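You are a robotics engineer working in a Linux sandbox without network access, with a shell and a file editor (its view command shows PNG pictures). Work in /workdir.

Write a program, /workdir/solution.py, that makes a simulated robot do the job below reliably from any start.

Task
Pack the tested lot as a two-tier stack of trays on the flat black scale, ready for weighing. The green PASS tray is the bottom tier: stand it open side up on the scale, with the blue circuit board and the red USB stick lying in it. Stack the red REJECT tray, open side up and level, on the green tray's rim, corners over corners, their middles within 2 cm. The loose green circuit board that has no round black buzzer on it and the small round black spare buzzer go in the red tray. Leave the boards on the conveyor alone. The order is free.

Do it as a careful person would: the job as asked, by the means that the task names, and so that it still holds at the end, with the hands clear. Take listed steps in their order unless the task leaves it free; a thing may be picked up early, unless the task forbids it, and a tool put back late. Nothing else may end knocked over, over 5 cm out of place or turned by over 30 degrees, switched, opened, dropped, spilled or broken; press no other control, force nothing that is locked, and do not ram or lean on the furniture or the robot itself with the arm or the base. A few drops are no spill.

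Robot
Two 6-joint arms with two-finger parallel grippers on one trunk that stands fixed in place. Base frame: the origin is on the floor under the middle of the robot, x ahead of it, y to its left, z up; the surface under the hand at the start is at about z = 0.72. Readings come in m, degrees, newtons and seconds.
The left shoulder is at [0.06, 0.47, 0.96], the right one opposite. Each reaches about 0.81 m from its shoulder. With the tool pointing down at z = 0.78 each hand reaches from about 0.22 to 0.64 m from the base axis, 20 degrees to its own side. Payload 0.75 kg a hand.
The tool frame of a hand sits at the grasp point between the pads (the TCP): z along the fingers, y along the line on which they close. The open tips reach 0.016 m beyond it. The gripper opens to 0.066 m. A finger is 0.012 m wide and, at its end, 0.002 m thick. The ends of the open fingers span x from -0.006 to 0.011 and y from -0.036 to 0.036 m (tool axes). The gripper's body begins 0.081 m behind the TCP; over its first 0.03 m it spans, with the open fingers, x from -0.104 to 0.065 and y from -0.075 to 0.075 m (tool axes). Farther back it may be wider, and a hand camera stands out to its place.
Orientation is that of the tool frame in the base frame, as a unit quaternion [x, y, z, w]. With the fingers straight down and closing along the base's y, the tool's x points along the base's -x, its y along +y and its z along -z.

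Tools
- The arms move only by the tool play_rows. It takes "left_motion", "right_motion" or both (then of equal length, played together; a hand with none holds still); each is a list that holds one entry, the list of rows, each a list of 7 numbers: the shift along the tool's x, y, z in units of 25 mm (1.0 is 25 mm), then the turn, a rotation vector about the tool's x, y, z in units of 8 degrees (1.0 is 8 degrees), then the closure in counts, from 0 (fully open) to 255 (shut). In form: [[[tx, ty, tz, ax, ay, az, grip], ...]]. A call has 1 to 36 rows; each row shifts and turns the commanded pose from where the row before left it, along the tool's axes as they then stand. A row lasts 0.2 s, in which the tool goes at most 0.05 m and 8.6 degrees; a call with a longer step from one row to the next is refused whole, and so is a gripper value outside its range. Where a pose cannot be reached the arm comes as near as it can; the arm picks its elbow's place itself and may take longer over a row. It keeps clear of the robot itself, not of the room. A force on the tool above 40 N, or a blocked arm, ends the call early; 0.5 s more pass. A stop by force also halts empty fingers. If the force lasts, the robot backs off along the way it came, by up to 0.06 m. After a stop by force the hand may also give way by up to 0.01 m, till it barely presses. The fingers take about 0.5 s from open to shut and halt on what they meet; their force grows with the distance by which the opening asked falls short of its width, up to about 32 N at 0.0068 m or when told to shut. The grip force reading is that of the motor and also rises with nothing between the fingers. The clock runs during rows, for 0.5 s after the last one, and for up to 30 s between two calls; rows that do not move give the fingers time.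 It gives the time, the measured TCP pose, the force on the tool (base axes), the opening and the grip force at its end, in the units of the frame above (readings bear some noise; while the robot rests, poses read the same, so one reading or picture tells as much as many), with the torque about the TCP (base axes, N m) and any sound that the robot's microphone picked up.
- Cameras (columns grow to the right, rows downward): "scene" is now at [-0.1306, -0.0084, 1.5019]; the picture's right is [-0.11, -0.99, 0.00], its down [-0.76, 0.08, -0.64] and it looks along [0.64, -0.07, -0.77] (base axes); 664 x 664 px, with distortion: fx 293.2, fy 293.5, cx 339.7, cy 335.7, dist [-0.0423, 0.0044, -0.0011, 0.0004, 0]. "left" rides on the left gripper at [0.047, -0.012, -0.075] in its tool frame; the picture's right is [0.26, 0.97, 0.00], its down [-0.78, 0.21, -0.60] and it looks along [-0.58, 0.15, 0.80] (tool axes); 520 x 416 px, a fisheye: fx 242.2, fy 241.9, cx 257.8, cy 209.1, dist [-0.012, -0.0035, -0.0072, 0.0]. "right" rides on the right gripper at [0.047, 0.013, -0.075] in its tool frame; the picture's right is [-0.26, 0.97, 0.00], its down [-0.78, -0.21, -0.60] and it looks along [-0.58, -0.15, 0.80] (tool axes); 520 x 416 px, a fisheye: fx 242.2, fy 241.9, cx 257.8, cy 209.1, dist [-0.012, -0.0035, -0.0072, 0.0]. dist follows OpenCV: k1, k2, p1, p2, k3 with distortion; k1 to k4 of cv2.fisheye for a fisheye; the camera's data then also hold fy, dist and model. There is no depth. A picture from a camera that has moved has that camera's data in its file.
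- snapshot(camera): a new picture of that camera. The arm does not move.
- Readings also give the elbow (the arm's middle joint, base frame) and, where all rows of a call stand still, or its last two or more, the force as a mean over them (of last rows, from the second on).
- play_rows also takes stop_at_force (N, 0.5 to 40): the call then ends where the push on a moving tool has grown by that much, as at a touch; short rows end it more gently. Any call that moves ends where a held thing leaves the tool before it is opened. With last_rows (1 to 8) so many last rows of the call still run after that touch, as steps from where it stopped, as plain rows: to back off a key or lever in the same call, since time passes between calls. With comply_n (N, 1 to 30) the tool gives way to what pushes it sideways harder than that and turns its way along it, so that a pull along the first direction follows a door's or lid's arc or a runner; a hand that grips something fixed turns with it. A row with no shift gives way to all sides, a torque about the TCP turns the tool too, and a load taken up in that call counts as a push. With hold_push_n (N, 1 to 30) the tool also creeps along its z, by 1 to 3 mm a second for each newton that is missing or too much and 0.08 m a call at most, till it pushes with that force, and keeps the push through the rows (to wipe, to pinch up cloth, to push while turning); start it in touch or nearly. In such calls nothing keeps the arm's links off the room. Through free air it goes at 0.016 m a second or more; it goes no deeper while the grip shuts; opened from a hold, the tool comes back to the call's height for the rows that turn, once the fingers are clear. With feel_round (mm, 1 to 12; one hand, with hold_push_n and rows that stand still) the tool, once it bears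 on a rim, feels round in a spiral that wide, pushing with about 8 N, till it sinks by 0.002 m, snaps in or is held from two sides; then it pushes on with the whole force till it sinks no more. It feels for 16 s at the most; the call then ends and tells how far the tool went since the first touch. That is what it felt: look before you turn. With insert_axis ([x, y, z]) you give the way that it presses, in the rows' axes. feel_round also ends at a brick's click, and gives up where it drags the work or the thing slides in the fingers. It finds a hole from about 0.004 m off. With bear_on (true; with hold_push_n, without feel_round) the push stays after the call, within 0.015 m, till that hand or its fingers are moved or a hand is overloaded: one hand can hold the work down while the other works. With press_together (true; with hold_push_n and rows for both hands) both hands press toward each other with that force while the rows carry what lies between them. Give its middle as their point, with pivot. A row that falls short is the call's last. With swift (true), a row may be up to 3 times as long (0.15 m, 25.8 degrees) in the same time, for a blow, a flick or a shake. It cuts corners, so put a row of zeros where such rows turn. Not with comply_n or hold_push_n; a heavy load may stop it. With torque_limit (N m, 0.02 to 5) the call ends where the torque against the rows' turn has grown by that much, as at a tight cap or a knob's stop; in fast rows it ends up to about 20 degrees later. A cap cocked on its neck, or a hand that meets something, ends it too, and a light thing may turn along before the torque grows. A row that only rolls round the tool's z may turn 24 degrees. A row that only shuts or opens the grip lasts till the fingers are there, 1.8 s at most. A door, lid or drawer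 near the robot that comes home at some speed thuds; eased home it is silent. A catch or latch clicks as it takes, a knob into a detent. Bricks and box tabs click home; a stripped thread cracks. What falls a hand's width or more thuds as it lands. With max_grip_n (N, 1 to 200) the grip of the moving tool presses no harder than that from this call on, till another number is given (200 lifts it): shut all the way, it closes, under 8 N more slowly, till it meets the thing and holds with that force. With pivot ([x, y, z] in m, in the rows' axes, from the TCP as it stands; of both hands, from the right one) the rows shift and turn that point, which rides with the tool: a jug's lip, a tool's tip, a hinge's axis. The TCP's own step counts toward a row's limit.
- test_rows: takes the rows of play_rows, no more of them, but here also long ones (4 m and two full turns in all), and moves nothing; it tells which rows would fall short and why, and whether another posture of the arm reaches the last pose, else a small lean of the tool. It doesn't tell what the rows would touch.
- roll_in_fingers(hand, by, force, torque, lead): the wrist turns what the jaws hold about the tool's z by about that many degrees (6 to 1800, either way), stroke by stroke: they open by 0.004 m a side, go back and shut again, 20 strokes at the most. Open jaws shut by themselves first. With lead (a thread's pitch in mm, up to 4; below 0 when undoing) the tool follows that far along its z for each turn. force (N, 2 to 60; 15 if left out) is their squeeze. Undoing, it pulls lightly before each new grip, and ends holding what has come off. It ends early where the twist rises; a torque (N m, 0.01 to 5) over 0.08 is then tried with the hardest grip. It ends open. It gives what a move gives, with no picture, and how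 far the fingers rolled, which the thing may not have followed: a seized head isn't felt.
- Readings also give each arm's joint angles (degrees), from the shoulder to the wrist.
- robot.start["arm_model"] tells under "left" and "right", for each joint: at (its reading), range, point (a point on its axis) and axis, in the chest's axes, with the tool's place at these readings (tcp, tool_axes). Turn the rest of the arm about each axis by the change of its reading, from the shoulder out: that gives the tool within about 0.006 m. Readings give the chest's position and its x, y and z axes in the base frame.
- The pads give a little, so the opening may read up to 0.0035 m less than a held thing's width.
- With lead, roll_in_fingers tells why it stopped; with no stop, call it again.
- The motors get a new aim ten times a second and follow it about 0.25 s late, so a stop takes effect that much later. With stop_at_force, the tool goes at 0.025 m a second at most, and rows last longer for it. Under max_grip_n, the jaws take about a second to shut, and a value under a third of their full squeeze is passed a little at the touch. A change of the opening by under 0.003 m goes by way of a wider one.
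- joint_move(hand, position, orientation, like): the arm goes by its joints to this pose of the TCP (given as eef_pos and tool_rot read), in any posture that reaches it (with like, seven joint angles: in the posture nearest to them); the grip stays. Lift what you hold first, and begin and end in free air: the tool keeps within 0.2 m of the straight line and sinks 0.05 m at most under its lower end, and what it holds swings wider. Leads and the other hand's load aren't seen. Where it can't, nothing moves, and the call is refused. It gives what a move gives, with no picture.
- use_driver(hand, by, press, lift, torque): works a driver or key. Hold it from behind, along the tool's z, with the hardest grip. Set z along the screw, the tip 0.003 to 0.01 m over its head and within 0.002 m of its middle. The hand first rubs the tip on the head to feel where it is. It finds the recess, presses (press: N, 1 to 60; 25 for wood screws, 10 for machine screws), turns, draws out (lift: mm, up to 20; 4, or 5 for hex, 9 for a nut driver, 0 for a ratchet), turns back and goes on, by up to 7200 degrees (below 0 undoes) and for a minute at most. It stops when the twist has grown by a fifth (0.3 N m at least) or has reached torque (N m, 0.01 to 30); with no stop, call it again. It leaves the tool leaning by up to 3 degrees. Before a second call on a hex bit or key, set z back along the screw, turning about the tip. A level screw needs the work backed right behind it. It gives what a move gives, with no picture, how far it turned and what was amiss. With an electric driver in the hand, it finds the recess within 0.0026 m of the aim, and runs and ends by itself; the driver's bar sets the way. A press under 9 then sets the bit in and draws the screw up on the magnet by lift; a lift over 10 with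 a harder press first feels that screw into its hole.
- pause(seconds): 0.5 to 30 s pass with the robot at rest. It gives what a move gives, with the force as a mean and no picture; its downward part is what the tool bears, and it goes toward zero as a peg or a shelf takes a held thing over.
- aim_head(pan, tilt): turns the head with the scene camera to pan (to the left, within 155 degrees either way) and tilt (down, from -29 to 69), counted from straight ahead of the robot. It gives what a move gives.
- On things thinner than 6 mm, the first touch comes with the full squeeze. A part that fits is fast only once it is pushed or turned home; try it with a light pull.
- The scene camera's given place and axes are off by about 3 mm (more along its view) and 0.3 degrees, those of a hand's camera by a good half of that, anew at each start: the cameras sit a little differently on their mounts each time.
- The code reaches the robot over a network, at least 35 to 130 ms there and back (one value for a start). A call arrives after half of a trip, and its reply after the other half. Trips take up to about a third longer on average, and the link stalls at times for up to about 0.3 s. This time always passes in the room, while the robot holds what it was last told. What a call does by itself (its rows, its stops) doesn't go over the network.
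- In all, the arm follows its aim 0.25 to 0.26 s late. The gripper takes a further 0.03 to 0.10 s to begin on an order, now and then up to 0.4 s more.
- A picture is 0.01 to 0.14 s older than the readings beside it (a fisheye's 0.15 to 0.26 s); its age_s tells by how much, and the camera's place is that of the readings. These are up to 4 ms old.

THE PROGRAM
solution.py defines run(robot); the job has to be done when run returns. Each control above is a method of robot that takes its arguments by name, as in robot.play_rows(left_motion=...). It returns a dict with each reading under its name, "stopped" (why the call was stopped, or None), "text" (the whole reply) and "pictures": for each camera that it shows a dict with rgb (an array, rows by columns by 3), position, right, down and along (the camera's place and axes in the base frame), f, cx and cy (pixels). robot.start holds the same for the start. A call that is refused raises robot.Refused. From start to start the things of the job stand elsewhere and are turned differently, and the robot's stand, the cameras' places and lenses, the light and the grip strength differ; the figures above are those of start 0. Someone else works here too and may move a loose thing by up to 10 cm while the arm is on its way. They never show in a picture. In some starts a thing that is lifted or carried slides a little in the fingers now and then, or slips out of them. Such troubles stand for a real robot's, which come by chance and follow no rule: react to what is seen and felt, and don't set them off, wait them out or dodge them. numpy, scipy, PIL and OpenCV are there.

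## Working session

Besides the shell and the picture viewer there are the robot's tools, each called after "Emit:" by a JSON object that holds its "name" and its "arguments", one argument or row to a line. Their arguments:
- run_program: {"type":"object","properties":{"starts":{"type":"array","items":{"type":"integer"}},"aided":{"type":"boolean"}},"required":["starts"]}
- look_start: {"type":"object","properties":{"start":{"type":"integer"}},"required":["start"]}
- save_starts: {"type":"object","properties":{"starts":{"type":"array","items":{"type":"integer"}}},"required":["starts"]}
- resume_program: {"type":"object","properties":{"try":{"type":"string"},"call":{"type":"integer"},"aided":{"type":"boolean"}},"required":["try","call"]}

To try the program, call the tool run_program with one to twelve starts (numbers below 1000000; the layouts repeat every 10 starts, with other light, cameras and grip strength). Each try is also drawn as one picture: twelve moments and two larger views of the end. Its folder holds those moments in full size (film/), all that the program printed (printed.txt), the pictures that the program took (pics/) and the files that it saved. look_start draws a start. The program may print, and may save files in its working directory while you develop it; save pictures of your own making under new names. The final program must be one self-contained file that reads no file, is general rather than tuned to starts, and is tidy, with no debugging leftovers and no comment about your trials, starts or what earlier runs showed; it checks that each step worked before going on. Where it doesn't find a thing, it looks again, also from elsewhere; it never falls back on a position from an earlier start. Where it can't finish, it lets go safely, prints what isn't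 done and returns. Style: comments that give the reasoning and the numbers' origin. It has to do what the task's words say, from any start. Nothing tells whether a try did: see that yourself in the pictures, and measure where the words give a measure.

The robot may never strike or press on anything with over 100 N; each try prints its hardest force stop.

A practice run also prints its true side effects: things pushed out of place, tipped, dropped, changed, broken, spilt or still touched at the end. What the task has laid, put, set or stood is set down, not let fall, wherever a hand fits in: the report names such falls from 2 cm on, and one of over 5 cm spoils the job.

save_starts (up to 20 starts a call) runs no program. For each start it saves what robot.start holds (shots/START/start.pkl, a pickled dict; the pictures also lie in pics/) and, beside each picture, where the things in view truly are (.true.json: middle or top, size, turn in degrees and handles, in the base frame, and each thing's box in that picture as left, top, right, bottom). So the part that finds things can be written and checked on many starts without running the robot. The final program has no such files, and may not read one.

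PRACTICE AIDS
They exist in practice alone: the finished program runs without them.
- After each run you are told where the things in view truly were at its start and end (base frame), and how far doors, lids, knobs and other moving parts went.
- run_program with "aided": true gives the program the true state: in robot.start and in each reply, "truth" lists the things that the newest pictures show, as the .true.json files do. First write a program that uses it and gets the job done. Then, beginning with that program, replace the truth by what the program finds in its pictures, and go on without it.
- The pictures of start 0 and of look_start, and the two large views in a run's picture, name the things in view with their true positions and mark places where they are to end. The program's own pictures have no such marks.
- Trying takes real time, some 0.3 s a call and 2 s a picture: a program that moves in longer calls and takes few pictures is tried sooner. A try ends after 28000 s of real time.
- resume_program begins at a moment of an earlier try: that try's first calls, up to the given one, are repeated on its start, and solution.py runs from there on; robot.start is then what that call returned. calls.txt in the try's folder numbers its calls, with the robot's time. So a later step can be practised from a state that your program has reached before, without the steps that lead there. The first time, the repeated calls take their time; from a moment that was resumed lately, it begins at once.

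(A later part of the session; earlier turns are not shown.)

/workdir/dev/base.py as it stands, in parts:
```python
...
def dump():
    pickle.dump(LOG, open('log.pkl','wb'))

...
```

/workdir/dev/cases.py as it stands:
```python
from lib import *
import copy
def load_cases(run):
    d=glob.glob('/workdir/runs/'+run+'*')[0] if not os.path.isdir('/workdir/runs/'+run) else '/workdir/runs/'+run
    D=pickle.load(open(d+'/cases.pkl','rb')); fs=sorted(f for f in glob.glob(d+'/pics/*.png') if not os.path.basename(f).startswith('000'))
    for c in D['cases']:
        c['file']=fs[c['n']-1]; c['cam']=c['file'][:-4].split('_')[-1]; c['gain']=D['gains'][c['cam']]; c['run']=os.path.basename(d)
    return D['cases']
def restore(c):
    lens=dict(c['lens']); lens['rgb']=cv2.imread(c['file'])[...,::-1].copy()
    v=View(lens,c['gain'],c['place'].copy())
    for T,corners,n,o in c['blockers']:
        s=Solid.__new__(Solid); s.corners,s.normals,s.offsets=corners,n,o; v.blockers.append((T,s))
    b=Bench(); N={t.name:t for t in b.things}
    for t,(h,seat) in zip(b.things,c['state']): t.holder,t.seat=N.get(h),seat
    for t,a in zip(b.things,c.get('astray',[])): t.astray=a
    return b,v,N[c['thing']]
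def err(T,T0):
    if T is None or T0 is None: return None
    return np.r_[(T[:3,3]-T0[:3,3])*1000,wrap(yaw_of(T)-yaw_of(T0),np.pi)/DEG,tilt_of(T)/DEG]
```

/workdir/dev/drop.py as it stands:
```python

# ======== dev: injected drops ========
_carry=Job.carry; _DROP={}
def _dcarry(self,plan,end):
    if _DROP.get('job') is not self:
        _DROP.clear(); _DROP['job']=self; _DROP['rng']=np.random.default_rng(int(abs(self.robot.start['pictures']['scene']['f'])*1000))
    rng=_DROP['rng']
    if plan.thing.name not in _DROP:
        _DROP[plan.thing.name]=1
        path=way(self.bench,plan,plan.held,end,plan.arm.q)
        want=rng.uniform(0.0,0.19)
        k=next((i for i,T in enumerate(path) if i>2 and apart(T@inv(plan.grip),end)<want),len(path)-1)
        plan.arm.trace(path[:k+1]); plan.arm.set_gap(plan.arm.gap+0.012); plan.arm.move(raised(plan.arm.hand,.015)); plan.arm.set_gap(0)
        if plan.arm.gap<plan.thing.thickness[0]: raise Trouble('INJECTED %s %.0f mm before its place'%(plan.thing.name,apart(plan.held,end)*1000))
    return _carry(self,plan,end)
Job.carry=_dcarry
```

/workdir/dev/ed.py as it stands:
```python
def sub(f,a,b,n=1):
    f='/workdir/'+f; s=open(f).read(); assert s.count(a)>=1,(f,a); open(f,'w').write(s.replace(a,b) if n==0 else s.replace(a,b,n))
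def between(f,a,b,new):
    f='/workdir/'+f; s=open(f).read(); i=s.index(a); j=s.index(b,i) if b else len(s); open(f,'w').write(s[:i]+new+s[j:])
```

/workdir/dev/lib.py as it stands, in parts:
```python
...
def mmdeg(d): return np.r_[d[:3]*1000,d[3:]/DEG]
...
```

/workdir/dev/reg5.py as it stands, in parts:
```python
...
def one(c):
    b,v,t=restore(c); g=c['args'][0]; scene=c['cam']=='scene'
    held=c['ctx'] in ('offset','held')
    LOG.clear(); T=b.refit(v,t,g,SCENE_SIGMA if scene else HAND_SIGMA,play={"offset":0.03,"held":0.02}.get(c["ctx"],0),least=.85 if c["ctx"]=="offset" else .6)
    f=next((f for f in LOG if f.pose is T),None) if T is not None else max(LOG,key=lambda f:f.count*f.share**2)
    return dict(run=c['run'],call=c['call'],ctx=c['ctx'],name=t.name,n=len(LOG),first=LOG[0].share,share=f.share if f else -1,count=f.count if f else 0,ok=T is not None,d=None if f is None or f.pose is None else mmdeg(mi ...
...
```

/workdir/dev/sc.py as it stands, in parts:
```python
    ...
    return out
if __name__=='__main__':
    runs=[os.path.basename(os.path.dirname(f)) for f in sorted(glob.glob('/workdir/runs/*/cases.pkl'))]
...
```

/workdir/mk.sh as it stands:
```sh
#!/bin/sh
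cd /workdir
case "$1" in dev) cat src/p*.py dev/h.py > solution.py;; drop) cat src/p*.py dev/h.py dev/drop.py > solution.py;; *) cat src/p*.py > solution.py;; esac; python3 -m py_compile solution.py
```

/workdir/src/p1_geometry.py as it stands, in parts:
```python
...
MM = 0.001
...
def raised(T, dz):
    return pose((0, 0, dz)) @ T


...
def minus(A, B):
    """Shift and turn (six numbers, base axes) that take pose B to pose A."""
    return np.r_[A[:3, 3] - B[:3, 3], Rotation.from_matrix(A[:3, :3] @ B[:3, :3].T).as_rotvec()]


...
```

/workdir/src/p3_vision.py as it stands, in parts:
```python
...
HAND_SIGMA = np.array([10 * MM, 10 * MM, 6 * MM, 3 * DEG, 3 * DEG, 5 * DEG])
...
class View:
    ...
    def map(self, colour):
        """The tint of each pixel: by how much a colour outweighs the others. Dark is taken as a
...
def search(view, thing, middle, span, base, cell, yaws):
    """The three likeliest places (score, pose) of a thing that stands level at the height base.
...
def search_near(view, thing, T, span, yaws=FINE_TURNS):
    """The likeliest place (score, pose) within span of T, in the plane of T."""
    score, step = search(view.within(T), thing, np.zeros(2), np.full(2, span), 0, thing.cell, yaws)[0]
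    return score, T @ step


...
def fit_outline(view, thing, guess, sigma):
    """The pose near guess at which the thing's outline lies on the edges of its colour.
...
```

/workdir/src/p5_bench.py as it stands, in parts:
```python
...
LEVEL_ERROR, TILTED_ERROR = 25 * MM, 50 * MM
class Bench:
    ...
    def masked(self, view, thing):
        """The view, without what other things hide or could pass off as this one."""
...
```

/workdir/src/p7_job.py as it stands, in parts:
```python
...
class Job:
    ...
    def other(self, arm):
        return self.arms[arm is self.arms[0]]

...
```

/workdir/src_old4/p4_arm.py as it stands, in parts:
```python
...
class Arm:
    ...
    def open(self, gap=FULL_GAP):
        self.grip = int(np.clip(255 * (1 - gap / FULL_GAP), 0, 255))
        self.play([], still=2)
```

```bash
cd /workdir/dev && sed -i 's/,play={"offset":0.03,"held":0.02}.get(c\["ctx"\],0)//' reg5.py && time python3 reg5.py 01 02 | cut -c1-190
```

```text
scene 219 share pct [ 86.  90.  99. 100.] too little 0
    014_start64 402 red tray first 0.89 -> 0.90 97 True [-4.   0.9  0.  -0.   0.  -0.7] [ 4.8 -3.5  0.  -0.1  0. ]
    014_start64 425 red tray first 0.90 -> 0.90 97 True [-4.   0.8  0.  -0.   0.  -0.7] [ 4.8 -3.6  0.  -0.   0. ]
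    014_start64 448 red tray first 0.89 -> 0.89 96 True [-4.   0.9  0.  -0.   0.  -0.6] [ 4.9 -3.5  0.   0.   0. ]
    016_start75 185 red tray first 0.89 -> 0.89 96 True [-2.3 -0.1 -0.  -0.   0.   0.3] [-3.8 -1.2 -0.   1.2  0. ]
    017_start69 347 red tray first 0.86 -> 0.86 93 True [-0.9 -0.1  0.   0.   0.  -0.7] [ 6.4 -0.   0.  -0.9  0. ]
    020_start1236 199 red tray first 0.52 -> 1.00 108 True [ 21.8 -10.6   0.    0.    0.    1.8] [ 7.2  6.2 -0.  -0.1  0. ]
    022_start93 167 red tray first 0.87 -> 0.88 95 True [-0.5  0.4  0.   0.   0.  -0.3] [ 5.5  1.4 -0.  -0.4  0. ]
offset 414 share pct [100. 100. 100. 100.] too little 0
    014_start64 226 red tray first 0.66 -> 1.00 76 True [  1.2   0.3 -22.7  -0.5  -0.    2.8] [ 9.4 -4.  -0.9  0.6  0.2]
    014_start64 228 red tray first 0.65 -> 1.00 75 True [  6.3   0.6 -21.2  -0.4  -0.1   0.2] [ 8.9 -3.5 -1.  -0.3  0.2]
    014_start64 230 red tray first 0.64 -> 1.00 76 True [  6.2   0.6 -21.5  -0.8  -0.    0.3] [ 9.  -3.7 -1.3 -0.1  0.8]
    014_start64 237 red tray first 0.62 -> 1.00 74 True [  7.9   0.8 -17.6   0.   -0.4  -0.4] [ 9.7 -3.9  0.2  0.2  2.1]
    014_start64 244 red tray first 0.65 -> 1.00 74 True [  7.8   1.9 -15.    1.4  -0.5  -0.2] [ 9.6 -3.3  2.2  0.2  3. ]
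    014_start64 251 red tray first 0.63 -> 1.00 72 True [  5.1   0.2 -16.9   0.3  -0.2   0.4] [ 9.6 -3.5 -0.  -0.   2. ]
    014_start64 258 red tray first 0.63 -> 1.00 72 True [  4.9   0.7 -15.9   0.1  -0.2   0.3] [ 9.1 -3.4  0.3  0.2  2. ]
    014_start64 265 red tray first 0.66 -> 1.00 72 True [  6.6   0.9 -14.2   0.9  -0.1  -0.8] [ 9.9 -3.6  2.2  0.2  2.4]
    020_start1236 173 red tray first 0.25 -> 1.00 63 True [-23.3  12.5  -2.4  -0.1   0.9   0.9] [-14.5  17.3   0.1  -1.7   1.4]
    021_start82 161 red tray first 0.63 -> 1.00 67 True [  9.3  -1.3 -12.6  -0.9  -0.2  -0.1] [ 2.  -0.9  1.1 -0.6  1.1]
home 307 share pct [ 47.  94. 100. 100.] too little 17
    010_start45 125 green tray first 0.89 -> 0.95 36 True [  1.8  -6.4 -19.4  -0.3   0.1   1.2] [  6.8  -7.3 -19.4   1.4   0.3]
    010_start46 134 green tray first 0.80 -> 1.00 41 True [-11.2  -4.7  -9.6  -1.3   1.1  -1. ] [-2.7 -2.4 -9.6 -0.6  1.7]
    011_start56 143 green tray first 0.78 -> 0.98 40 True [-13.6  -6.9 -19.4  -0.8   0.7  -1.2] [-13.7  -4.2 -19.4  -0.7   1.1]
    014_start60 424 green tray first 0.41 -> 0.68 26 False [ 7.5 12.8  2.2  0.  -0.  -0.4] None
    014_start65 188 green tray first 0.69 -> 0.86 36 True [ -2.2   0.8 -19.7   0.7  -0.5   0.8] [  8.4  -3.9 -19.7   1.2   0.8]
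    015_start68 70 red tray first 0.24 -> 0.47 7 False [ 50.4  48.7 -21.2  -0.3   0.2 -14.8] None
    016_start74 93 green tray first 0.61 -> 1.00 28 True [ 4.9  3.5  9.  -0.  -0.6  1. ] [13.1 10.6  9.   1.   0.6]
    016_start78 214 red tray first 0.90 -> 1.00 39 True [-2.1 -6.7 -2.9  0.2 -1.1 -2. ] [ 6.5 -5.2 -2.9 -1.9  1.1]
    018_start63 241 green tray first 0.83 -> 0.83 24 True [ 1.7  0.1  0.4 -0.1  0.1  0.6] [4.4 1.4 0.4 0.5 0.2]
    020_start1238 135 green tray first 0.77 -> 1.00 37 True [-16.7  -5.1 -19.3  -0.3   0.2  -1.3] [ -8.4  -2.1 -19.3  -1.7   0.4]
    021_start1236 137 green tray first 0.83 -> 0.95 41 True [-15.9  -2.7 -19.6  -0.8   0.6  -1. ] [ -6.7   4.6 -19.6  -0.6   1. ]
    021_start80 95 green tray first 0.73 -> 1.00 27 True [-28.9   4.2  -2.5  -0.1   0.1  -1.3] [ 8.9  1.6 -2.5 -1.8  0.2]
    021_start86 143 green tray first 0.76 -> 1.00 38 True [-9.9 -1.1 -0.8 -1.1  0.7 -1.1] [-3.3 -0.5 -0.8 -1.2  1.2]
    021_start87 134 green tray first 0.83 -> 1.00 41 True [-7.7  1.6 -3.3 -0.9  0.4 -0.2] [-2.7 -3.1 -3.3 -0.3  1. ]
    021_start88 125 green tray first 0.78 -> 1.00 39 True [-13.5  -7.8 -19.4  -0.5   0.3  -1.2] [ -7.7  -5.7 -19.4  -1.6   0.6]
    022_start93 79 green tray first 0.63 -> 0.91 43 True [-30.   12.6 -31.   -0.2  -0.2  -0.5] [-23.7  13.5 -31.   -0.2   0.3]
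    022_start96 91 green tray first 0.77 -> 0.98 42 True [-21.4 -15.1 -29.2  -1.1   1.3  -1.3] [-15.1  -7.9 -29.2  -1.9   1.7]
    022_start98 98 green tray first 0.83 -> 0.80 33 True [-14.   -8.3 -29.4  -1.    0.6  -1.1] [ -6.7  -9.1 -29.4  -1.1   1.2]
    025_start104 281 red tray first 0.88 -> 0.97 37 True [-3.3  8.6 11.1  0.1  0.5  0.3] [-3.6 10.7 11.1  0.6  0.5]
    025_start93 222 red tray first 0.35 -> 1.00 24 True [ 0.7 -4.   0.  -0.4  0.1  0.5] [ 3.4 -2.9  0.   0.5  0.4]
    025_start94 51 green tray first 0.47 -> 1.00 28 True [-4.9 11.1 -6.6  0.6 -2.   3.2] [  1.5  -3.8 -14.2   5.    2. ]
    025_start94 186 red tray first 0.82 -> 1.00 38 True [ 6.3  4.  13.   0.8 -0.9  0.8] [14.3  9.  13.   0.7  1.2]
held 107 share pct [ 58.  68.  79. 100.] too little 21
    010_start40 69 green tray first 0.27 -> 0.80 12 False [-8.3 -2.7  0.8  0.1 -0.1 -1.2] None
    011_start43 85 green tray first 0.85 -> 0.85 34 True [-0.2  1.1 -9.3 -0.4 -0.3  0.2] [ 1.8  1.   1.8 -1.6  0.4]
    011_start53 73 green tray first 0.69 -> 0.69 18 True [-1.1 -1.  -0.8 -0.7 -0.2  1.4] [7.4 1.  3.9 0.2 0.9]
    014_start60 115 green tray first 0.79 -> 0.79 23 True [ 0.5 -0.4  0.2 -0.4  0.1  0.1] [-4.1 -5.1  0.9 -2.2  0.3]
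    014_start60 336 green tray first 0.81 -> 0.81 22 True [ 0.8 -1.6  0.4  0.1  0.  -0.2] [ 0.4 -6.7  2.  -1.   0.8]
    014_start60 461 green tray first 0.79 -> 0.79 22 True [ 1.  -1.5  0.8 -0.2  0.  -0.1] [-2.7 -7.8  0.5 -1.   0.3]
    014_start61 130 green tray first 0.74 -> 0.74 20 True [ 1.3  0.   0.6 -0.2 -0.1 -0.4] [-6.7 -4.6  0.1  0.7  0.4]
    014_start61 302 green tray first 0.65 -> 0.65 17 True [ 1.4  0.3  0.3  0.  -0.  -0.3] [ 0.4  0.9  0.2 -0.6  0.1]
    014_start61 412 green tray first 0.58 -> 0.58 14 False [ 2.1  0.   0.4  0.3 -0.1 -0.4] None
    014_start65 61 green tray first 0.59 -> 0.96 23 True [ -3.7 -12.  -20.7  -0.    0.3  -0. ] [  6.7 -14.5  -0.3  -0.6   0.3]
    015_start60 125 green tray first 0.83 -> 0.83 24 True [ 1.  -0.5  0.8 -0.1 -0.1 -0.1] [-1.8 -6.5 -2.2 -2.6  0.1]
    015_start61 86 green tray first 0.81 -> 0.81 26 True [-1.1  1.6 -0.5 -0.2 -0.  -0.2] [-6.6 -2.5 -0.5 -0.1  0.5]
    015_start69 76 green tray first 0.77 -> 0.77 20 True [-0.5  1.   0.4  0.3 -0.  -0.1] [ 8.2  0.9 -0.7 -0.3  0.3]
    015_start69 178 green tray first 0.84 -> 0.84 21 True [ 0.   0.6 -0.2  0.4  0.2  0.2] [9.1 2.3 0.6 0.9 0.8]
    016_start70 63 green tray first 0.89 -> 0.81 29 True [  1.8 -10.5 -32.   -0.7   0.   -0.3] [  9.2  -2.6 -33.9  -1.7   1.1]
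    016_start73 65 green tray first 0.81 -> 0.81 22 True [ 0.5  0.6  0.7 -0.4  0.2  0.2] [ -9.4 -15.6   3.4   3.    0.5]
    017_start60 103 green tray first 0.79 -> 0.79 22 True [ 1.1 -0.5  0.7 -0.2  0.1 -0.2] [-1.8 -6.2 -1.7 -1.9  0.3]
    017_start62 116 green tray first 0.87 -> 0.88 28 True [1.3 2.1 1.2 0.3 0.4 0.2] [ 6.1 -4.7  1.7 -0.7  0.5]
    017_start69 76 green tray first 0.42 -> 0.81 39 True [  4.6   2.4 -25.1   0.   -0.7  -0.3] [13.3  2.1 -4.2  0.7  0.8]
    017_start69 111 green tray first 0.75 -> 0.75 18 True [-0.4  0.1  3.2  0.8 -0.7 -0.1] [2.4 8.7 2.7 0.6 0.7]
    018_start62 115 green tray first 0.89 -> 0.89 17 True [ 1.4 -1.5 -0.2  0.2  0.6  0.2] [-1.  -7.7 17.9  2.1  0.6]
    018_start62 150 green tray first 0.77 -> 0.77 20 True [ 4.  -0.   0.8  0.4 -0.1  0.1] [ 6.8  0.4  0.1 -0.   0.4]
    021_start80 123 green tray first 0.79 -> 0.79 19 True [-1.8  0.   0.8  0.2 -0.2 -0.2] [10.4  1.2 -1.  -1.2  0. ]
    021_start88 59 green tray first 0.80 -> 0.80 12 True [ 0.4 -2.5 -0.2  0.1  0.  -0.2] [8.4 2.1 6.7 0.1 0.1]
    022_start94 216 green tray first 0.86 -> 1.00 26 True [-0.5 -1.5 -7.9 -0.1 -0.2 -0.9] [ 22.8  -2.4 -14.1   0.8   0.3]
    025_start102 41 green tray first 0.57 -> 1.00 44 True [  2.8   2.7 -21.7   0.4  -0.4  -0. ] [ 3.8  2.9 -2.  -1.4  0.9]
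last 247 share pct [ 23.  70.  90. 100.] too little 0
    010_start40 51 green tray first 0.00 -> 0.23 15 False [41.1  6.1  2.5 -1.5 -0.4 -7.9] None
    010_start40 63 green tray first 0.85 -> 0.85 28 True [-6.2 -2.  -3.   0.8  0.3 -0.3] [ 7.6  1.6 -8.8 -3.7  0.8]
    010_start48 49 green tray first 0.06 -> 0.97 60 True [63.6 -8.1 -8.3  1.2  0.4 -1.3] [  4.6  10.7 -13.1   0.2   1.2]
    011_start43 79 green tray first 0.80 -> 0.84 71 True [-3.3 -0.4 -2.3  0.6 -1.7  0.4] [ 2.9  0.7 -2.3  0.3  1.8]
    011_start58 55 green tray first 0.16 -> 0.97 71 True [49.9 41.  -0.9 -0.   0.2 -0.7] [ 0.5  4.4 -0.9  0.7  0.2]
    011_start59 54 green tray first 0.00 -> 0.88 52 True [ 22.3 -25.9  -3.6  -0.1  -1.4   0. ] [ 9.7  1.9 -3.6  0.6  1.4]
    014_start60 330 green tray first 0.83 -> 0.83 69 True [ 3.3  0.2 -0.4  0.   1.5 -0.7] [ 2.1 -7.1 -0.4 -1.1  1.5]
    014_start60 455 green tray first 0.82 -> 0.82 68 True [ 3.6  0.1 -0.5  0.1  1.7 -0.9] [ 0.1 -7.4 -0.5 -0.9  1.7]
    014_start61 296 green tray first 0.69 -> 0.69 58 True [ 4.5  0.7 -1.  -1.3  1.3  0.4] [ 3.   1.  -1.1 -0.2  1.8]
    014_start61 406 green tray first 0.70 -> 0.70 59 True [ 6.   0.6 -0.9 -1.5  1.3  0.4] [ 3.8  0.7 -1.3  0.3  2. ]
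    014_start62 173 green tray first 0.86 -> 0.87 73 True [-0.3  2.7 -0.7  0.9  0.4  0.2] [ 7.5  2.4 -0.7  0.8  0.9]
    014_start63 105 green tray first 0.83 -> 0.83 67 True [ 7.   6.8 -2.4 -1.7  1.1  0.3] [10.6  7.8 13.3 -0.5 11.7]
    014_start63 112 green tray first 0.85 -> 0.88 70 True [ 7.   6.7 -2.6 -1.7  0.9  0.4] [10.6  7.9 13.3 -0.4 11.8]
    014_start63 119 green tray first 0.64 -> 0.86 69 True [ 7.6  6.8 -2.3 -1.7  0.8  0.5] [11.1  7.9 13.3 -0.3 11.7]
    014_start63 126 green tray first 0.86 -> 0.88 71 True [ 7.   6.7 -2.2 -1.7  0.6  0.7] [10.5  7.8 13.6 -0.2 11.7]
    014_start63 133 green tray first 0.89 -> 0.89 72 True [ 6.9  6.9 -2.4 -1.6  0.8  0.6] [10.3  8.  13.3 -0.2 11.6]
    014_start63 140 green tray first 0.85 -> 0.85 69 True [ 7.1  6.8 -2.8 -2.2  0.5  0.6] [10.8  8.  13.1 -0.4 12.1]
    015_start67 259 red tray first 0.90 -> 0.90 69 True [-0.5 -1.4  0.2  0.  -0.2  0.1] [ 7.5 -6.3  0.2 -0.5  0.2]
    015_start68 356 red tray first 0.55 -> 0.70 45 False [  3.6 -13.8 -22.9   0.1   0.5   0.4] None
    015_start69 70 green tray first 0.89 -> 0.89 75 True [ 3.4 -0.1 -0.7 -0.7  0.5  0.4] [11.   1.5 -1.2  0.7  0.8]
    015_start69 162 green tray first 0.48 -> 0.71 34 False [-17.4 -14.6 -20.7  -0.1   0.5   0.1] None
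    016_start73 59 green tray first 0.84 -> 0.84 68 True [-5.1 -0.  -1.9  1.  -0.8  0.4] [-12.2 -15.7  -1.9   5.4   1.3]
    017_start69 95 green tray first 0.31 -> 0.79 53 False [36.7 -5.4 -6.4  0.8  2.  -0.3] None
    017_start69 105 green tray first 0.76 -> 0.76 64 True [ 9.6 -0.6 -3.3  2.3  2.8 -0.8] [ 4.8  6.8 -1.7 -0.   3.6]
    020_start1236 53 green tray first 0.30 -> 0.99 71 True [35.6  2.4  0.5 -1.   0.4 -0.5] [16.8  7.7  0.5 -1.4  1.1]
    021_start80 117 green tray first 0.80 -> 0.80 65 True [ 6.6 -3.3 -3.1  1.2  0.5 -1.2] [13.7  0.3 -3.1 -1.4  1.3]
    022_start90 14 green tray first 0.89 -> 0.91 69 True [ 0.4  4.   0.4  0.2 -0.1 -0.6] [ 2.2 -2.4  0.4 -0.9  0.2]
    022_start90 115 red tray first 0.01 -> 0.91 59 True [70.8 29.5  2.1 -0.4  0.5 -0.5] [  4.5 -12.7   2.1  -0.6   0.6]
    022_start98 13 green tray first 0.00 -> 0.96 66 True [13.6 70.1 -0.3  0.2  0.5  0.1] [ 7.8 -0.2 -0.3 -0.   0.6]
    025_start103 117 red tray first 0.35 -> 0.53 36 False [ 57.1 -51.9   1.3  -1.    3.1  -0.8] None
    025_start105 136 red tray first 0.33 -> 0.33 19 False [ -4.9  -0.1 -11.4  -0.6  -0.1  -0.7] None
real	0m53.796s
user	1m42.610s
sys	0m1.986s
```

```bash
cd /workdir/dev && cat > reg7.py <<'E'
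from cases import *
from multiprocessing import Pool
def one(c):
    b,v,t=restore(c); g=c['args'][0]; v=b.masked(v,t)
    f=fit_outline(v,t,g,HAND_SIGMA)
    if f.shown<15 or f.share>=0.9: return None
    F=[f]+[fit_outline(v,t,search_near(v,t,raised(g,dz*MM),TILTED_ERROR)[1],HAND_SIGMA) for dz in range(-30,31,10)]
    out=[]
    for i,f in enumerate(F):
        if f.pose is None or (i and (f.share<=0.7 or f.count<15)): continue
        if any(np.linalg.norm(minus(f.pose,o['T'])[:3])<2*MM for o in out): continue
        out.append(dict(i=i,T=f.pose,share=f.share,count=f.count,st=search_near(v,t,f.pose,0,[0])[0],d=mmdeg(minus(f.pose,g)),e=err(f.pose,c['truth'][t.name])))
    return dict(run=c['run'],call=c['call'],ctx=c['ctx'],name=t.name,c=out,file=c['file'])
if __name__=='__main__':
    C=[]
    for d in sorted(glob.glob('/workdir/runs/0[12]*')):
        if not os.path.exists(d+'/cases.pkl'): continue
        for c in load_cases(os.path.basename(d)):
            if c['kind']=='refit' and 'tray' in c['thing'] and c['cam']!='scene':
                g0=c['args'][0]; i=['scale','green tray','red tray'].index(c['thing']); nb=len(c['blockers']); h,seat=c['state'][i]
                c['ctx']='offset' if nb>=9 else 'home' if nb==5 else 'held' if h is None and np.abs(seat-g0).max()>1e-6 else 'last'
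                C.append(c)
    with Pool(2) as p: R=[r for r in p.map(one,C,4) if r]
    pickle.dump(R,open('reg7.pkl','wb'))
    for r in R:
        if len(r['c'])>1 and r['ctx'] in('home','held') and r['c'][0]['share']>0.55:
            print(r['ctx'],r['run'],r['call'],r['name'])
            for o in r['c']: print('     %d sh %.2f n %d st %.2f'%(o['i'],o['share'],o['count'],o['st']),o['d'][:3].round(),o['e'][:3].round())
E
python3 reg7.py
```

```text
home 010_start45 125 green tray
     0 sh 0.89 n 32 st 0.12 [ 5. -4. -0.] [10. -4. -0.]
     1 sh 0.92 n 36 st 0.14 [ -0.  -8. -29.] [  5.  -9. -29.]
     2 sh 0.95 n 36 st 0.13 [  2.  -6. -19.] [  7.  -7. -19.]
     3 sh 0.89 n 33 st 0.09 [ 4. -5. -9.] [ 9. -6. -9.]
     5 sh 0.89 n 31 st 0.24 [ 7. -3.  7.] [12. -3.  7.]
home 010_start46 134 green tray
     0 sh 0.80 n 32 st -0.12 [-0. -1.  0.] [8. 1. 0.]
     1 sh 0.96 n 43 st 0.27 [-17. -11. -30.] [ -9.  -8. -30.]
     2 sh 0.95 n 41 st 0.31 [-14.  -8. -20.] [ -6.  -5. -20.]
     3 sh 1.00 n 41 st 0.34 [-11.  -5. -10.] [ -3.  -2. -10.]
     4 sh 0.97 n 39 st 0.42 [-8. -2. -1.] [ 0.  0. -1.]
     5 sh 0.92 n 35 st 0.34 [-5.  1. 10.] [ 3.  3. 10.]
     6 sh 0.84 n 31 st 0.32 [-2.  4. 20.] [ 7.  6. 20.]
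held 011_start43 85 green tray
     0 sh 0.85 n 34 st 0.33 [-0.  1. -9.] [2. 1. 2.]
     6 sh 0.75 n 18 st 0.08 [53. 20. 23.] [55. 19. 35.]
home 011_start56 143 green tray
     0 sh 0.78 n 31 st -0.14 [ 0. -2.  0.] [0. 1. 0.]
     1 sh 0.93 n 41 st 0.27 [-17. -10. -30.] [-17.  -7. -30.]
     2 sh 0.98 n 40 st 0.30 [-14.  -7. -19.] [-14.  -4. -19.]
     3 sh 0.97 n 38 st 0.30 [-11.  -4.  -9.] [-11.  -1.  -9.]
     4 sh 0.97 n 37 st 0.44 [-7. -2.  0.] [-8.  1.  0.]
     5 sh 0.89 n 34 st 0.38 [-4.  1. 10.] [-4.  4. 10.]
     6 sh 0.81 n 29 st 0.36 [-1.  4. 20.] [-1.  6. 20.]
held 014_start65 61 green tray
     0 sh 0.59 n 10 st 0.05 [ 0. -0. -0.] [11. -3. 20.]
     2 sh 0.96 n 23 st 0.16 [ -4. -12. -21.] [  7. -14.  -0.]
home 014_start65 188 green tray
     0 sh 0.69 n 27 st 0.35 [2. 2. 0.] [13. -3.  0.]
     1 sh 0.80 n 35 st 0.42 [ -5.  -0. -30.] [  6.  -5. -30.]
     2 sh 0.86 n 36 st 0.35 [ -2.   1. -20.] [  8.  -4. -20.]
     3 sh 0.78 n 32 st 0.27 [  0.   2. -10.] [ 11.  -3. -10.]
held 015_start60 125 green tray
     0 sh 0.83 n 24 st 0.21 [ 1. -0.  1.] [-2. -7. -2.]
     6 sh 0.75 n 15 st 0.06 [-2. 10. 23.] [-4.  4. 20.]
held 016_start70 63 green tray
     0 sh 0.89 n 16 st 0.08 [ 0. -2. -1.] [ 8.  5. -3.]
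     1 sh 0.81 n 29 st 0.01 [  2. -10. -32.] [  9.  -3. -34.]
home 016_start74 93 green tray
     0 sh 0.61 n 19 st 0.01 [ 5. -1.  0.] [13.  6.  0.]
     5 sh 1.00 n 28 st 0.35 [5. 4. 9.] [13. 11.  9.]
home 016_start78 214 red tray
     0 sh 0.90 n 26 st 0.29 [-2.  0. -2.] [ 6.  1. -2.]
     1 sh 0.95 n 39 st 0.20 [ -9.  -7. -32.] [ -1.  -6. -32.]
     2 sh 0.80 n 32 st 0.13 [ -6.  -7. -20.] [  2.  -6. -20.]
     3 sh 1.00 n 39 st 0.39 [-2. -7. -3.] [ 6. -5. -3.]
     5 sh 0.75 n 27 st 0.27 [ 1. -8. 10.] [ 9. -6. 10.]
     7 sh 0.84 n 27 st 0.16 [ 6. -8. 32.] [15. -7. 32.]
home 020_start1238 135 green tray
     0 sh 0.77 n 27 st -0.22 [-1. -3.  0.] [7. 0. 0.]
     1 sh 0.97 n 37 st 0.21 [-20.  -6. -29.] [-12.  -4. -29.]
     2 sh 1.00 n 37 st 0.22 [-17.  -5. -19.] [ -8.  -2. -19.]
     3 sh 1.00 n 36 st 0.24 [-13.  -4. -10.] [ -5.  -1. -10.]
     4 sh 1.00 n 35 st 0.25 [-10.  -2.   1.] [-2.  1.  1.]
     5 sh 0.94 n 31 st 0.21 [-6. -1. 11.] [ 2.  2. 11.]
home 021_start1236 137 green tray
     0 sh 0.83 n 34 st -0.14 [-2.  1. -2.] [ 7.  9. -2.]
     1 sh 0.93 n 41 st 0.30 [-19.  -5. -30.] [-10.   2. -30.]
     2 sh 0.95 n 41 st 0.35 [-16.  -3. -20.] [ -7.   5. -20.]
     3 sh 0.97 n 39 st 0.37 [-13.  -0. -10.] [ -3.   7. -10.]
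     4 sh 0.97 n 38 st 0.40 [-8.  3.  3.] [ 1. 10.  3.]
     5 sh 0.89 n 34 st 0.36 [-6.  5. 10.] [ 3. 12. 10.]
     6 sh 0.82 n 31 st 0.36 [-3.  7. 20.] [ 6. 15. 20.]
home 021_start80 95 green tray
     0 sh 0.73 n 19 st 0.13 [ 0.  4. -2.] [38.  2. -2.]
     4 sh 1.00 n 27 st 0.33 [-29.   4.  -3.] [ 9.  2. -3.]
home 021_start86 143 green tray
     0 sh 0.76 n 31 st -0.15 [-1. -1.  0.] [ 5. -0.  0.]
     1 sh 0.93 n 40 st 0.32 [-20.  -9. -30.] [-14.  -9. -30.]
     2 sh 0.95 n 39 st 0.35 [-17.  -6. -20.] [-10.  -6. -20.]
     3 sh 0.97 n 37 st 0.37 [-13.  -4. -10.] [ -6.  -3. -10.]
     4 sh 1.00 n 38 st 0.46 [-10.  -1.  -1.] [-3. -0. -1.]
     5 sh 0.87 n 33 st 0.41 [-6.  2. 10.] [ 1.  3. 10.]
     6 sh 0.81 n 29 st 0.40 [-3.  5. 20.] [ 4.  5. 20.]
home 021_start87 134 green tray
     0 sh 0.83 n 34 st -0.22 [ 1.  2. -2.] [ 6. -3. -2.]
     1 sh 0.91 n 41 st 0.29 [-16.  -3. -30.] [-11.  -8. -30.]
     2 sh 0.95 n 41 st 0.28 [-13.  -2. -20.] [ -8.  -6. -20.]
     3 sh 0.95 n 40 st 0.27 [-10.   0. -10.] [ -5.  -4. -10.]
     4 sh 1.00 n 41 st 0.41 [-8.  2. -3.] [-3. -3. -3.]
     5 sh 0.87 n 34 st 0.31 [-4.  4. 10.] [ 1. -1. 10.]
home 021_start88 125 green tray
     0 sh 0.78 n 29 st -0.20 [-0. -5.  0.] [ 6. -3.  0.]
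     1 sh 0.97 n 39 st 0.28 [-16.  -9. -30.] [-11.  -7. -30.]
     2 sh 1.00 n 39 st 0.27 [-13.  -8. -19.] [ -8.  -6. -19.]
     3 sh 1.00 n 37 st 0.26 [-11.  -6. -10.] [ -5.  -4. -10.]
     4 sh 1.00 n 36 st 0.31 [-8. -5.  0.] [-2. -3.  0.]
     5 sh 0.92 n 33 st 0.27 [-5. -3. 11.] [ 1. -1. 11.]
     6 sh 0.71 n 30 st 0.25 [-2. -2. 20.] [ 4.  0. 20.]
home 022_start93 79 green tray
     0 sh 0.63 n 34 st 0.51 [-2.  2. -0.] [ 5.  3. -0.]
     1 sh 0.91 n 43 st 0.40 [-30.  13. -31.] [-24.  14. -31.]
     2 sh 0.89 n 41 st 0.37 [-19.  11. -20.] [-12.  12. -20.]
     3 sh 0.84 n 37 st 0.25 [ -9.   9. -10.] [ -3.  10. -10.]
     4 sh 0.86 n 44 st 0.52 [ 0.  8. -1.] [ 7.  9. -1.]
held 022_start94 216 green tray
     0 sh 0.86 n 19 st 0.10 [ 1. -0. -0.] [24. -1. -6.]
     2 sh 0.73 n 24 st -0.04 [ -3.  -4. -20.] [ 20.  -5. -26.]
     3 sh 1.00 n 26 st 0.16 [-1. -1. -8.] [ 23.  -2. -14.]
home 022_start96 91 green tray
     0 sh 0.77 n 30 st -0.21 [-3. -5.  1.] [3. 2. 1.]
     1 sh 0.98 n 42 st 0.23 [-21. -15. -29.] [-15.  -8. -29.]
     2 sh 0.98 n 40 st 0.25 [-18. -12. -19.] [-12.  -5. -19.]
     3 sh 1.00 n 40 st 0.26 [-15.  -9. -10.] [ -9.  -2. -10.]
     4 sh 1.00 n 39 st 0.41 [-12.  -6.  -0.] [-5.  1. -0.]
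     5 sh 0.89 n 34 st 0.32 [-8. -2. 10.] [-2.  5. 10.]
home 022_start98 98 green tray
     0 sh 0.83 n 30 st 0.30 [-6. -5.  1.] [ 1. -5.  1.]
     1 sh 0.80 n 33 st 0.31 [-14.  -8. -29.] [ -7.  -9. -29.]
     2 sh 0.79 n 31 st 0.22 [-11.  -8. -19.] [ -4.  -8. -19.]
     3 sh 0.74 n 28 st 0.28 [-9. -5. -9.] [-1. -6. -9.]
     5 sh 0.83 n 29 st 0.25 [-3. -3. 11.] [ 4. -4. 11.]
held 025_start102 41 green tray
     0 sh 0.57 n 13 st 0.08 [ 0. -0.  0.] [ 1.  0. 20.]
     1 sh 1.00 n 44 st 0.40 [  3.   3. -22.] [ 4.  3. -2.]
     3 sh 0.70 n 26 st 0.20 [ 1.  7. -9.] [ 2.  8. 11.]
     4 sh 0.75 n 21 st 0.13 [-35.  12.   4.] [-34.  13.  24.]
     5 sh 0.70 n 19 st 0.08 [-1. 15. 11.] [-0. 15. 31.]
     6 sh 1.00 n 22 st 0.03 [-2. 19. 22.] [-1. 19. 42.]
home 025_start104 281 red tray
     0 sh 0.88 n 38 st 0.39 [ 7. -0.  3.] [6. 2. 3.]
     3 sh 0.82 n 40 st 0.37 [ 26. -16. -11.] [ 26. -14. -11.]
     4 sh 0.82 n 40 st 0.37 [14. -5. -2.] [14. -3. -2.]
     5 sh 0.97 n 37 st 0.41 [-3.  9. 11.] [-4. 11. 11.]
     6 sh 0.97 n 30 st 0.26 [-19.  21.  23.] [-19.  24.  23.]
     7 sh 1.00 n 28 st 0.14 [-35.  34.  35.] [-35.  36.  35.]
home 025_start94 186 red tray
     0 sh 0.82 n 42 st 0.31 [  2. -13.  -8.] [10. -8. -8.]
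     1 sh 0.73 n 43 st 0.18 [ -1. -29. -27.] [  7. -24. -27.]
     5 sh 1.00 n 37 st 0.44 [ 6.  4. 13.] [14.  9. 13.]
     7 sh 0.85 n 23 st 0.18 [-15.  20.  32.] [-7. 25. 32.]
```

```bash
cd /workdir/dev && python3 - <<'E'
from ed import *
f='src/p5_bench.py'
between(f,'        # Two walls of a tray fit at any height, and with','        return fit.pose if fit.share > (least','''        # A label's edge can pass for a wall's, and two walls fit at any height. So unless all of a tray
        # fits, it is sought as far round, up and down as a hand may be off, and its colour decides.
        if tray and fit.share < 0.95:
            starts = [raised(guess, dz) for dz in np.arange(-30, 31, 10) * MM if abs(dz) < 6 * sigma[2]]
            others = [fit_outline(view, thing, search_near(view, thing, T, TILTED_ERROR)[1], sigma) for T in starts]
            fit = max([fit] + [other for other in others if other.share > 0.8 and other.count >= enough],
                      key=lambda fit: search_near(view, thing, fit.pose, 0, [0])[0] * fit.share ** 2
                      / (1 + ((fit.pose - guess)[2, 3] / TILTED_ERROR) ** 2))
''')
E
python3 reg5.py 01 02 > /tmp/r5.txt; grep -v "^    " /tmp/r5.txt; python3 - <<'E'
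import re,numpy as np
ctx=None
for l in open('/tmp/r5.txt'):
    if not l.startswith(' '): ctx=l.split()[0]; continue
    m=re.search(r'first ([\d.]+) -> ([\d.]+) (\d+) (\w+) \[(.*?)\]',l)
    d=np.array(m.group(5).split(),float)
    if ctx=='offset' or (np.abs(d[:3]).max()>9 or m.group(4)=='False') and not '014_start63' in l: print(ctx,re.sub(r' +',' ',l.rstrip())[:150])
E
```

```text
scene 219 share pct [ 86.  90.  99. 100.] too little 0
offset 414 share pct [100. 100. 100. 100.] too little 0
home 307 share pct [ 47.  88. 100. 100.] too little 17
held 107 share pct [ 58.  68.  79. 100.] too little 21
last 247 share pct [ 23.  70.  90. 100.] too little 0
scene  020_start1236 199 red tray first 0.52 -> 1.00 108 True [ 21.8 -10.6 0. 0. 0. 1.8] [ 7.2 6.2 -0. -0.1 0. ]
offset  014_start64 226 red tray first 0.66 -> 1.00 76 True [ 1.2 0.3 -22.7 -0.5 -0. 2.8] [ 9.4 -4. -0.9 0.6 0.2]
offset  014_start64 228 red tray first 0.65 -> 1.00 75 True [ 6.3 0.6 -21.2 -0.4 -0.1 0.2] [ 8.9 -3.5 -1. -0.3 0.2]
offset  014_start64 230 red tray first 0.64 -> 1.00 76 True [ 6. 0.5 -21.2 -0.9 0.5 0.3] [ 8.8 -3.8 -1. -0.1 0.3]
offset  014_start64 237 red tray first 0.62 -> 1.00 73 True [ 7.6 0.7 -17.3 -0.1 0.4 -0.4] [ 9.4 -4. 0.6 0.2 1.4]
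offset  014_start64 244 red tray first 0.65 -> 1.00 74 True [ 7.6 1.9 -14.7 1.2 0.3 -0.2] [ 9.4 -3.3 2.6 0.2 2.5]
offset  014_start64 251 red tray first 0.63 -> 1.00 72 True [ 5.1 0.1 -16.7 0.2 -0. 0.4] [ 9.6 -3.6 0.2 -0. 1.8]
offset  014_start64 258 red tray first 0.63 -> 1.00 72 True [ 4.9 0.7 -15.7 0. -0.1 0.4] [ 9. -3.4 0.4 0.2 1.9]
offset  014_start64 265 red tray first 0.66 -> 1.00 72 True [ 6.6 0.9 -14.2 0.9 -0.1 -0.8] [ 9.9 -3.6 2.2 0.2 2.4]
offset  020_start1236 173 red tray first 0.25 -> 1.00 63 True [-23.3 12.5 -2.4 -0.1 0.9 0.9] [-14.5 17.3 0.1 -1.7 1.4]
offset  021_start82 161 red tray first 0.63 -> 1.00 67 True [ 9.1 -1.3 -12.3 -1. 0.4 -0.1] [ 1.8 -1. 1.4 -0.6 1.2]
home  010_start40 133 green tray first 0.95 -> 1.00 40 True [-9.3 -2. -2.6 -1.5 0.5 -0.9] [-1.5 3.6 -2.6 0.5 1.5]
home  014_start60 424 green tray first 0.41 -> 0.68 26 False [ 7.5 12.8 2.2 0. -0. -0.4] None
home  014_start65 188 green tray first 0.69 -> 0.86 36 True [ -2.2 0.8 -19.7 0.7 -0.5 0.8] [ 8.4 -3.9 -19.7 1.2 0.8]
home  015_start68 70 red tray first 0.24 -> 0.47 7 False [ 50.4 48.7 -21.2 -0.3 0.2 -14.8] None
home  020_start1238 135 green tray first 0.77 -> 1.00 35 True [-10. -2.1 0.8 -0.5 0.1 -1.3] [-1.6 0.8 0.8 -1.7 0.5]
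home  021_start80 95 green tray first 0.73 -> 1.00 27 True [-28.9 4.2 -2.5 -0.1 0.1 -1.3] [ 8.9 1.6 -2.5 -1.8 0.2]
home  021_start86 143 green tray first 0.76 -> 1.00 38 True [-9.9 -1.1 -0.8 -1.1 0.7 -1.1] [-3.3 -0.5 -0.8 -1.2 1.2]
home  022_start96 91 green tray first 0.77 -> 1.00 39 True [-11.6 -5.8 -0.2 -1.3 1.2 -1.2] [-5.3 1.4 -0.2 -1.9 1.7]
home  025_start104 281 red tray first 0.88 -> 0.97 37 True [-3.3 8.6 11.1 0.1 0.5 0.3] [-3.6 10.7 11.1 0.6 0.5]
home  025_start94 51 green tray first 0.47 -> 1.00 28 True [-4.9 11.1 -6.6 0.6 -2. 3.2] [ 1.5 -3.8 -14.2 5. 2. ]
home  025_start94 186 red tray first 0.82 -> 1.00 37 True [ 6.4 3.9 12.8 0.7 -1. 0.7] [14.4 8.8 12.8 0.6 1.2]
held  010_start40 69 green tray first 0.27 -> 0.80 12 False [-8.3 -2.7 0.8 0.1 -0.1 -1.2] None
held  011_start43 85 green tray first 0.85 -> 0.85 34 True [-0.2 1.2 -9.2 -0.4 -0.5 0.1] [ 1.8 1.1 1.9 -1.6 0.4]
held  014_start61 95 green tray first 0.90 -> 1.00 31 True [ -0.7 0.7 -18.5 0.1 0.3 -0.2] [-3.7 -2.1 2.6 1.1 0.4]
held  014_start61 412 green tray first 0.58 -> 0.58 14 False [ 2.1 0. 0.4 0.3 -0.1 -0.4] None
held  014_start62 93 green tray first 0.90 -> 1.00 31 True [ 0.5 0. -20.3 -0. -0.4 -0.2] [10.9 0.6 0.2 -1. 0.3]
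held  014_start65 61 green tray first 0.59 -> 0.96 23 True [ -3.7 -12. -20.7 -0. 0.3 -0. ] [ 6.7 -14.5 -0.3 -0.6 0.3]
held  017_start69 76 green tray first 0.42 -> 0.81 39 True [ 4.6 2.4 -25.1 0. -0.7 -0.3] [13.3 2.1 -4.2 0.7 0.8]
held  025_start102 41 green tray first 0.57 -> 1.00 44 True [ 2.8 2.9 -21.2 0.4 0.3 -0.2] [ 3.8 3.1 -1.4 -1.5 0.7]
last  010_start40 51 green tray first 0.00 -> 0.23 15 False [41.1 6.1 2.5 -1.5 -0.4 -7.9] None
last  010_start48 49 green tray first 0.06 -> 0.97 60 True [63.6 -8.1 -8.3 1.2 0.4 -1.3] [ 4.6 10.7 -13.1 0.2 1.2]
last  011_start58 55 green tray first 0.16 -> 0.97 70 True [49.5 40.5 0. -0. 0.9 -0.5] [-0. 3.9 0. 0.8 0.9]
last  011_start59 54 green tray first 0.00 -> 0.88 52 True [ 22.3 -25.9 -3.6 -0.1 -1.4 0. ] [ 9.7 1.9 -3.6 0.6 1.4]
last  015_start68 356 red tray first 0.55 -> 0.70 45 False [ 3.6 -13.8 -22.9 0.1 0.5 0.4] None
last  015_start69 162 green tray first 0.48 -> 0.71 34 False [-17.4 -14.6 -20.7 -0.1 0.5 0.1] None
last  017_start69 95 green tray first 0.31 -> 0.79 53 False [36.7 -5.4 -6.4 0.8 2. -0.3] None
last  017_start69 105 green tray first 0.76 -> 0.76 64 True [ 9.6 -0.6 -3.3 2.3 2.8 -0.8] [ 4.8 6.8 -1.7 -0. 3.6]
last  018_start63 106 green tray first 0.93 -> 0.95 63 True [10.5 6.3 -2.1 0.2 2.6 0.6] [13.1 2.2 13.7 -0.8 10.3]
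last  020_start1236 53 green tray first 0.30 -> 0.99 71 True [35.5 2.4 0.6 -0.8 0.6 -0.5] [16.7 7.7 0.6 -1.4 1. ]
last  022_start90 115 red tray first 0.01 -> 0.91 59 True [70.8 29.5 2.1 -0.4 0.5 -0.5] [ 4.5 -12.7 2.1 -0.6 0.6]
last  022_start98 13 green tray first 0.00 -> 0.96 66 True [13.6 70.1 -0.3 0.2 0.5 0.1] [ 7.8 -0.2 -0.3 -0. 0.6]
last  025_start103 117 red tray first 0.35 -> 0.53 36 False [ 57.1 -51.9 1.3 -1. 3.1 -0.8] None
last  025_start105 136 red tray first 0.33 -> 0.33 19 False [ -4.9 -0.1 -11.4 -0.6 -0.1 -0.7] None
```

```bash
cd /workdir && ./mk.sh dev; cut -c1-175 runs/025_start104/log.txt | sed -n '/STACKED/,$p' | grep -v stands | head -42; echo; cut -c1-175 runs/025_start94/log.txt | grep -B7 -A3 "missed"
```

```text
[163] STACKED [ 1.4 -2.  35.  -0.   0. ] true [-2.  1. 35. -1.] tilt 0
[165]   refit red tray 1.00 108 [-5.1  0.   0.  -0.  -0.  -0.6] err [ 0.4 -0.5  0.   0.3  0. ]
[165] survey scale[-3  0  0  0] green tray*[-1  0  0 -1] red tray*[ 0 -1  0  0] green board[-4  3  0  2] buzzer[ 0  0  0 87]
[168] SOUGHT buzzer None [10.9  4.2  0.  87.   0. ] true tilt 0 z [0.72, 0.73]
[168] PLAN buzzer right lean 21 [-2.4 -4.2 17.8] spot [-50. -27.]
[170] see right red tray True  0.83 1.00 [0.5 0.7] err [ 0.4 -0.5  0.   0.3  0. ] shift [-0.7  1.8  9.3] [ 5.2  2.9 -3.1]
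[173] see right buzzer True ASTRAY 0.34 1.00 [2.7 2.4] err [-1.9  3.6 -0.4 87.   0. ]
[175]   refit buzzer 1.00 24 [0.2 1.6 0.  0.3 0.3 0. ] err [-1.7  5.2 -0.3 87.   0.4]
[181] touch right over 11.8 hand-goal [-0.2  1.2 12.2  0.2  0.5 -0.5] deficits [1.7 1.6 3.  5.3]
[182] TROUBLE the fingers missed the buzzer
[187]   refit red tray 1.00 108 [ 0.   0.5  0.  -0.  -0.  -0.1] err [ 0.5 -0.   0.   0.2  0. ]
[187] survey scale[-3  0  0  0] green tray*[ 0  1  0 -1] red tray*[0 0 0 0] green board[-4  3  0  0] buzzer[-52 -34   0 -44]
[190] SOUGHT buzzer None [ -3.1   2.4   0.  -44.    0. ] true tilt 0 z [0.72, 0.73]
[190] PLAN buzzer right lean 35 [-4.2 -7.2 17.7] spot [-50. -27.]
[192] see right red tray True  0.99 1.00 [0.5 0.7] err [ 0.5 -0.   0.   0.2  0. ] shift [-0.5  1.5  9. ] [ 5.1  3.  -3.5]
[195] see right buzzer True ASTRAY 0.45 1.00 [2.8 2.6] err [ -6.    7.7  -2.6 -44.    0. ]
[195] PLAN buzzer right lean 35 [-7.2 -4.2 17.7] spot [-50. -27.]
[199] see right buzzer True ASTRAY 0.47 1.00 [2.4 2.9] err [ -0.2   9.4   1.3 -44.    0. ]
[199] PLAN buzzer right lean 42 [-5.  -8.6 17.2] spot [-50. -27.]
[203] see right buzzer True ASTRAY 0.44 1.00 [2.8 2.5] err [ -8.5  11.4  -3.1 -44.    0. ]
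[203] PLAN buzzer right lean 35 [-7.2 -4.2 17.7] spot [-50. -27.]
[207] see right buzzer True ASTRAY 0.48 1.00 [2.4 2.9] err [ -0.    9.4   1.2 -44.    0. ]
[207] PLAN buzzer right lean 42 [-5.  -8.6 17.2] spot [-50. -27.]
[211] see right buzzer True ASTRAY 0.46 1.00 [2.8 2.5] err [ -9.6  10.8  -3.6 -44.    0. ]
[211] PLAN buzzer right lean 35 [-7.2 -4.2 17.7] spot [-50. -27.]
[215] see right buzzer True ASTRAY 0.48 1.00 [2.4 2.9] err [ -0.1   9.8   1.  -44.    0. ]
[215] PLAN buzzer right lean 42 [-5.  -8.6 17.2] spot [-50. -27.]
[215] TROUBLE the buzzer does not lie still
[218]   refit red tray 1.00 108 [-0.  0.  0. -0. -0. -0.] err [0.4 0.  0.  0.1 0. ]
[218] survey scale[-3  0  0  0] green tray*[ 0  1  0 -1] red tray*[0 0 0 0] green board[-4  3  0  0] buzzer[  0  10   1 -44]
[218] PLAN green board left lean 14 [12.2 24.2 22.4] spot [23.  0.]
[220] see left red tray True  0.98 1.00 [0.5 0.6] err [0.4 0.  0.  0.1 0. ] shift [-1.8  2.3 -1.9] [ 1.4 -0.8 -3.2]
[223] see left green board True  0.60 0.86 [1.2 1. ] err [ 3.3  6.  -2.8  0.5  0. ]
[225]   refit green board 0.92 71 [-0.3 -0.7 -1.2  1.6 -0.7  0.1] err [ 3.   5.3 -3.9  0.6  1.7]
[234] touch left over 1.2 hand-goal [ 0.6 -0.6  1.2  0.  -0.5 -0.1] deficits [ 1.5 -1.9 -1.3 -0.2 -1.3 -0.2  2.2]
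[235] picked green board gap 4.5
[237]   refit green board 0.97 33 [ 2.9 -0.8  1.2  0.4  0.6  0.4] err [ 1.2  4.  10.   0.5  1.2]
[237]   refit red tray 1.00 36 [ 0.7  5.2  0.2 -0.3  0.1  0.3] err [1.2 5.2 0.2 0.5 0.3]
[246] touch left over 6.4 hand-goal [ 1.2 -1.8  6.6 -0.4 -0.6 -0.1] deficits [ 2.2 -0.2  1.8  2.4  4.7  6.9]
[251] see left red tray True  0.95 1.00 [0.5 0.6] err [0.2 5.2 0.  0.5 0. ] shift [-1.2  7.2 -2.1] [ 1.4 -0.8 -2.9]
[251] see left green board True  0.65 1.00 [1.5 1.6] err [ 0.3  4.3 -1.2  0.5  0. ]
[251] LAID green board red tray seat [22.1 -0.9  3.  -0.9  0. ] true [-23.    0.6   4.   -1. ] tilt 0

[70] survey scale[8 5 0 0] green tray*[ 8  4  0 -1] red tray[9 0 0 0] blue board[ 1  6  0 -1] green board[0 9 0 2] buzzer[11  5  0 87]
[70] PLAN blue board left lean 14 [-12.2 -24.2  22.4] spot [18.8  0. ]
[72] see left green tray True  0.88 1.00 [0.5 0.6] err [ 7.8  3.8 -0.  -0.8  0. ] shift [ 6.1  5.2 -2.1] [ 1.4 -0.6 -3.4]
[72] see left USB stick True  0.97 1.00 [2.9 2.8] err [14.3  3.2 -1.1 -0.5  0. ]
[76] see left blue board True  0.55 0.92 [0.8 1.5] err [ 8.9  1.5 -2.4 -0.   0. ]
[78]   refit blue board 0.88 69 [-0.9  0.3 -1.5 -0.7 -1.1 -0.2] err [ 8.   1.8 -3.9 -0.2  1.3]
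[84] touch left over 7.5 hand-goal [ 2.6 -2.2  9.4 -0.5 -0.6  0.1] deficits [-1.4 -3.   2.3  2.4]
[85] TROUBLE the fingers missed the blue board
[90] survey scale[8 5 0 0] green tray*[ 8  4  0 -1] red tray[ 9  0  0 -1] blue board[ 1  6  0 -2] green board[0 8 0 2] buzzer[11  5  0 87]
[90] PLAN blue board left lean 14 [12.2 24.2 22.4] spot [18.6  0. ]
[92] see left green tray True  0.89 1.00 [0.5 0.6] err [ 7.9  3.8 -0.  -1.   0. ] shift [ 6.2  5.  -2. ] [ 1.4 -0.8 -3.5]
```

```bash
cd /workdir && cat > solution.py <<'E'
def run(robot):
    def show():
        r=robot.snapshot(camera="right")
        print([(t["centre"],t.get("tilt")) for t in r.get("truth",[]) if t["name"]=="spare buzzer" and "centre" in t])
    show()
    r=robot.play_rows(right_motion=[[[0,0,0,0,0,0,255]]*2]); print(r["right_finger_gap"],r["right_eef_pos"])
    show()
E
```

```text
(no output)
```

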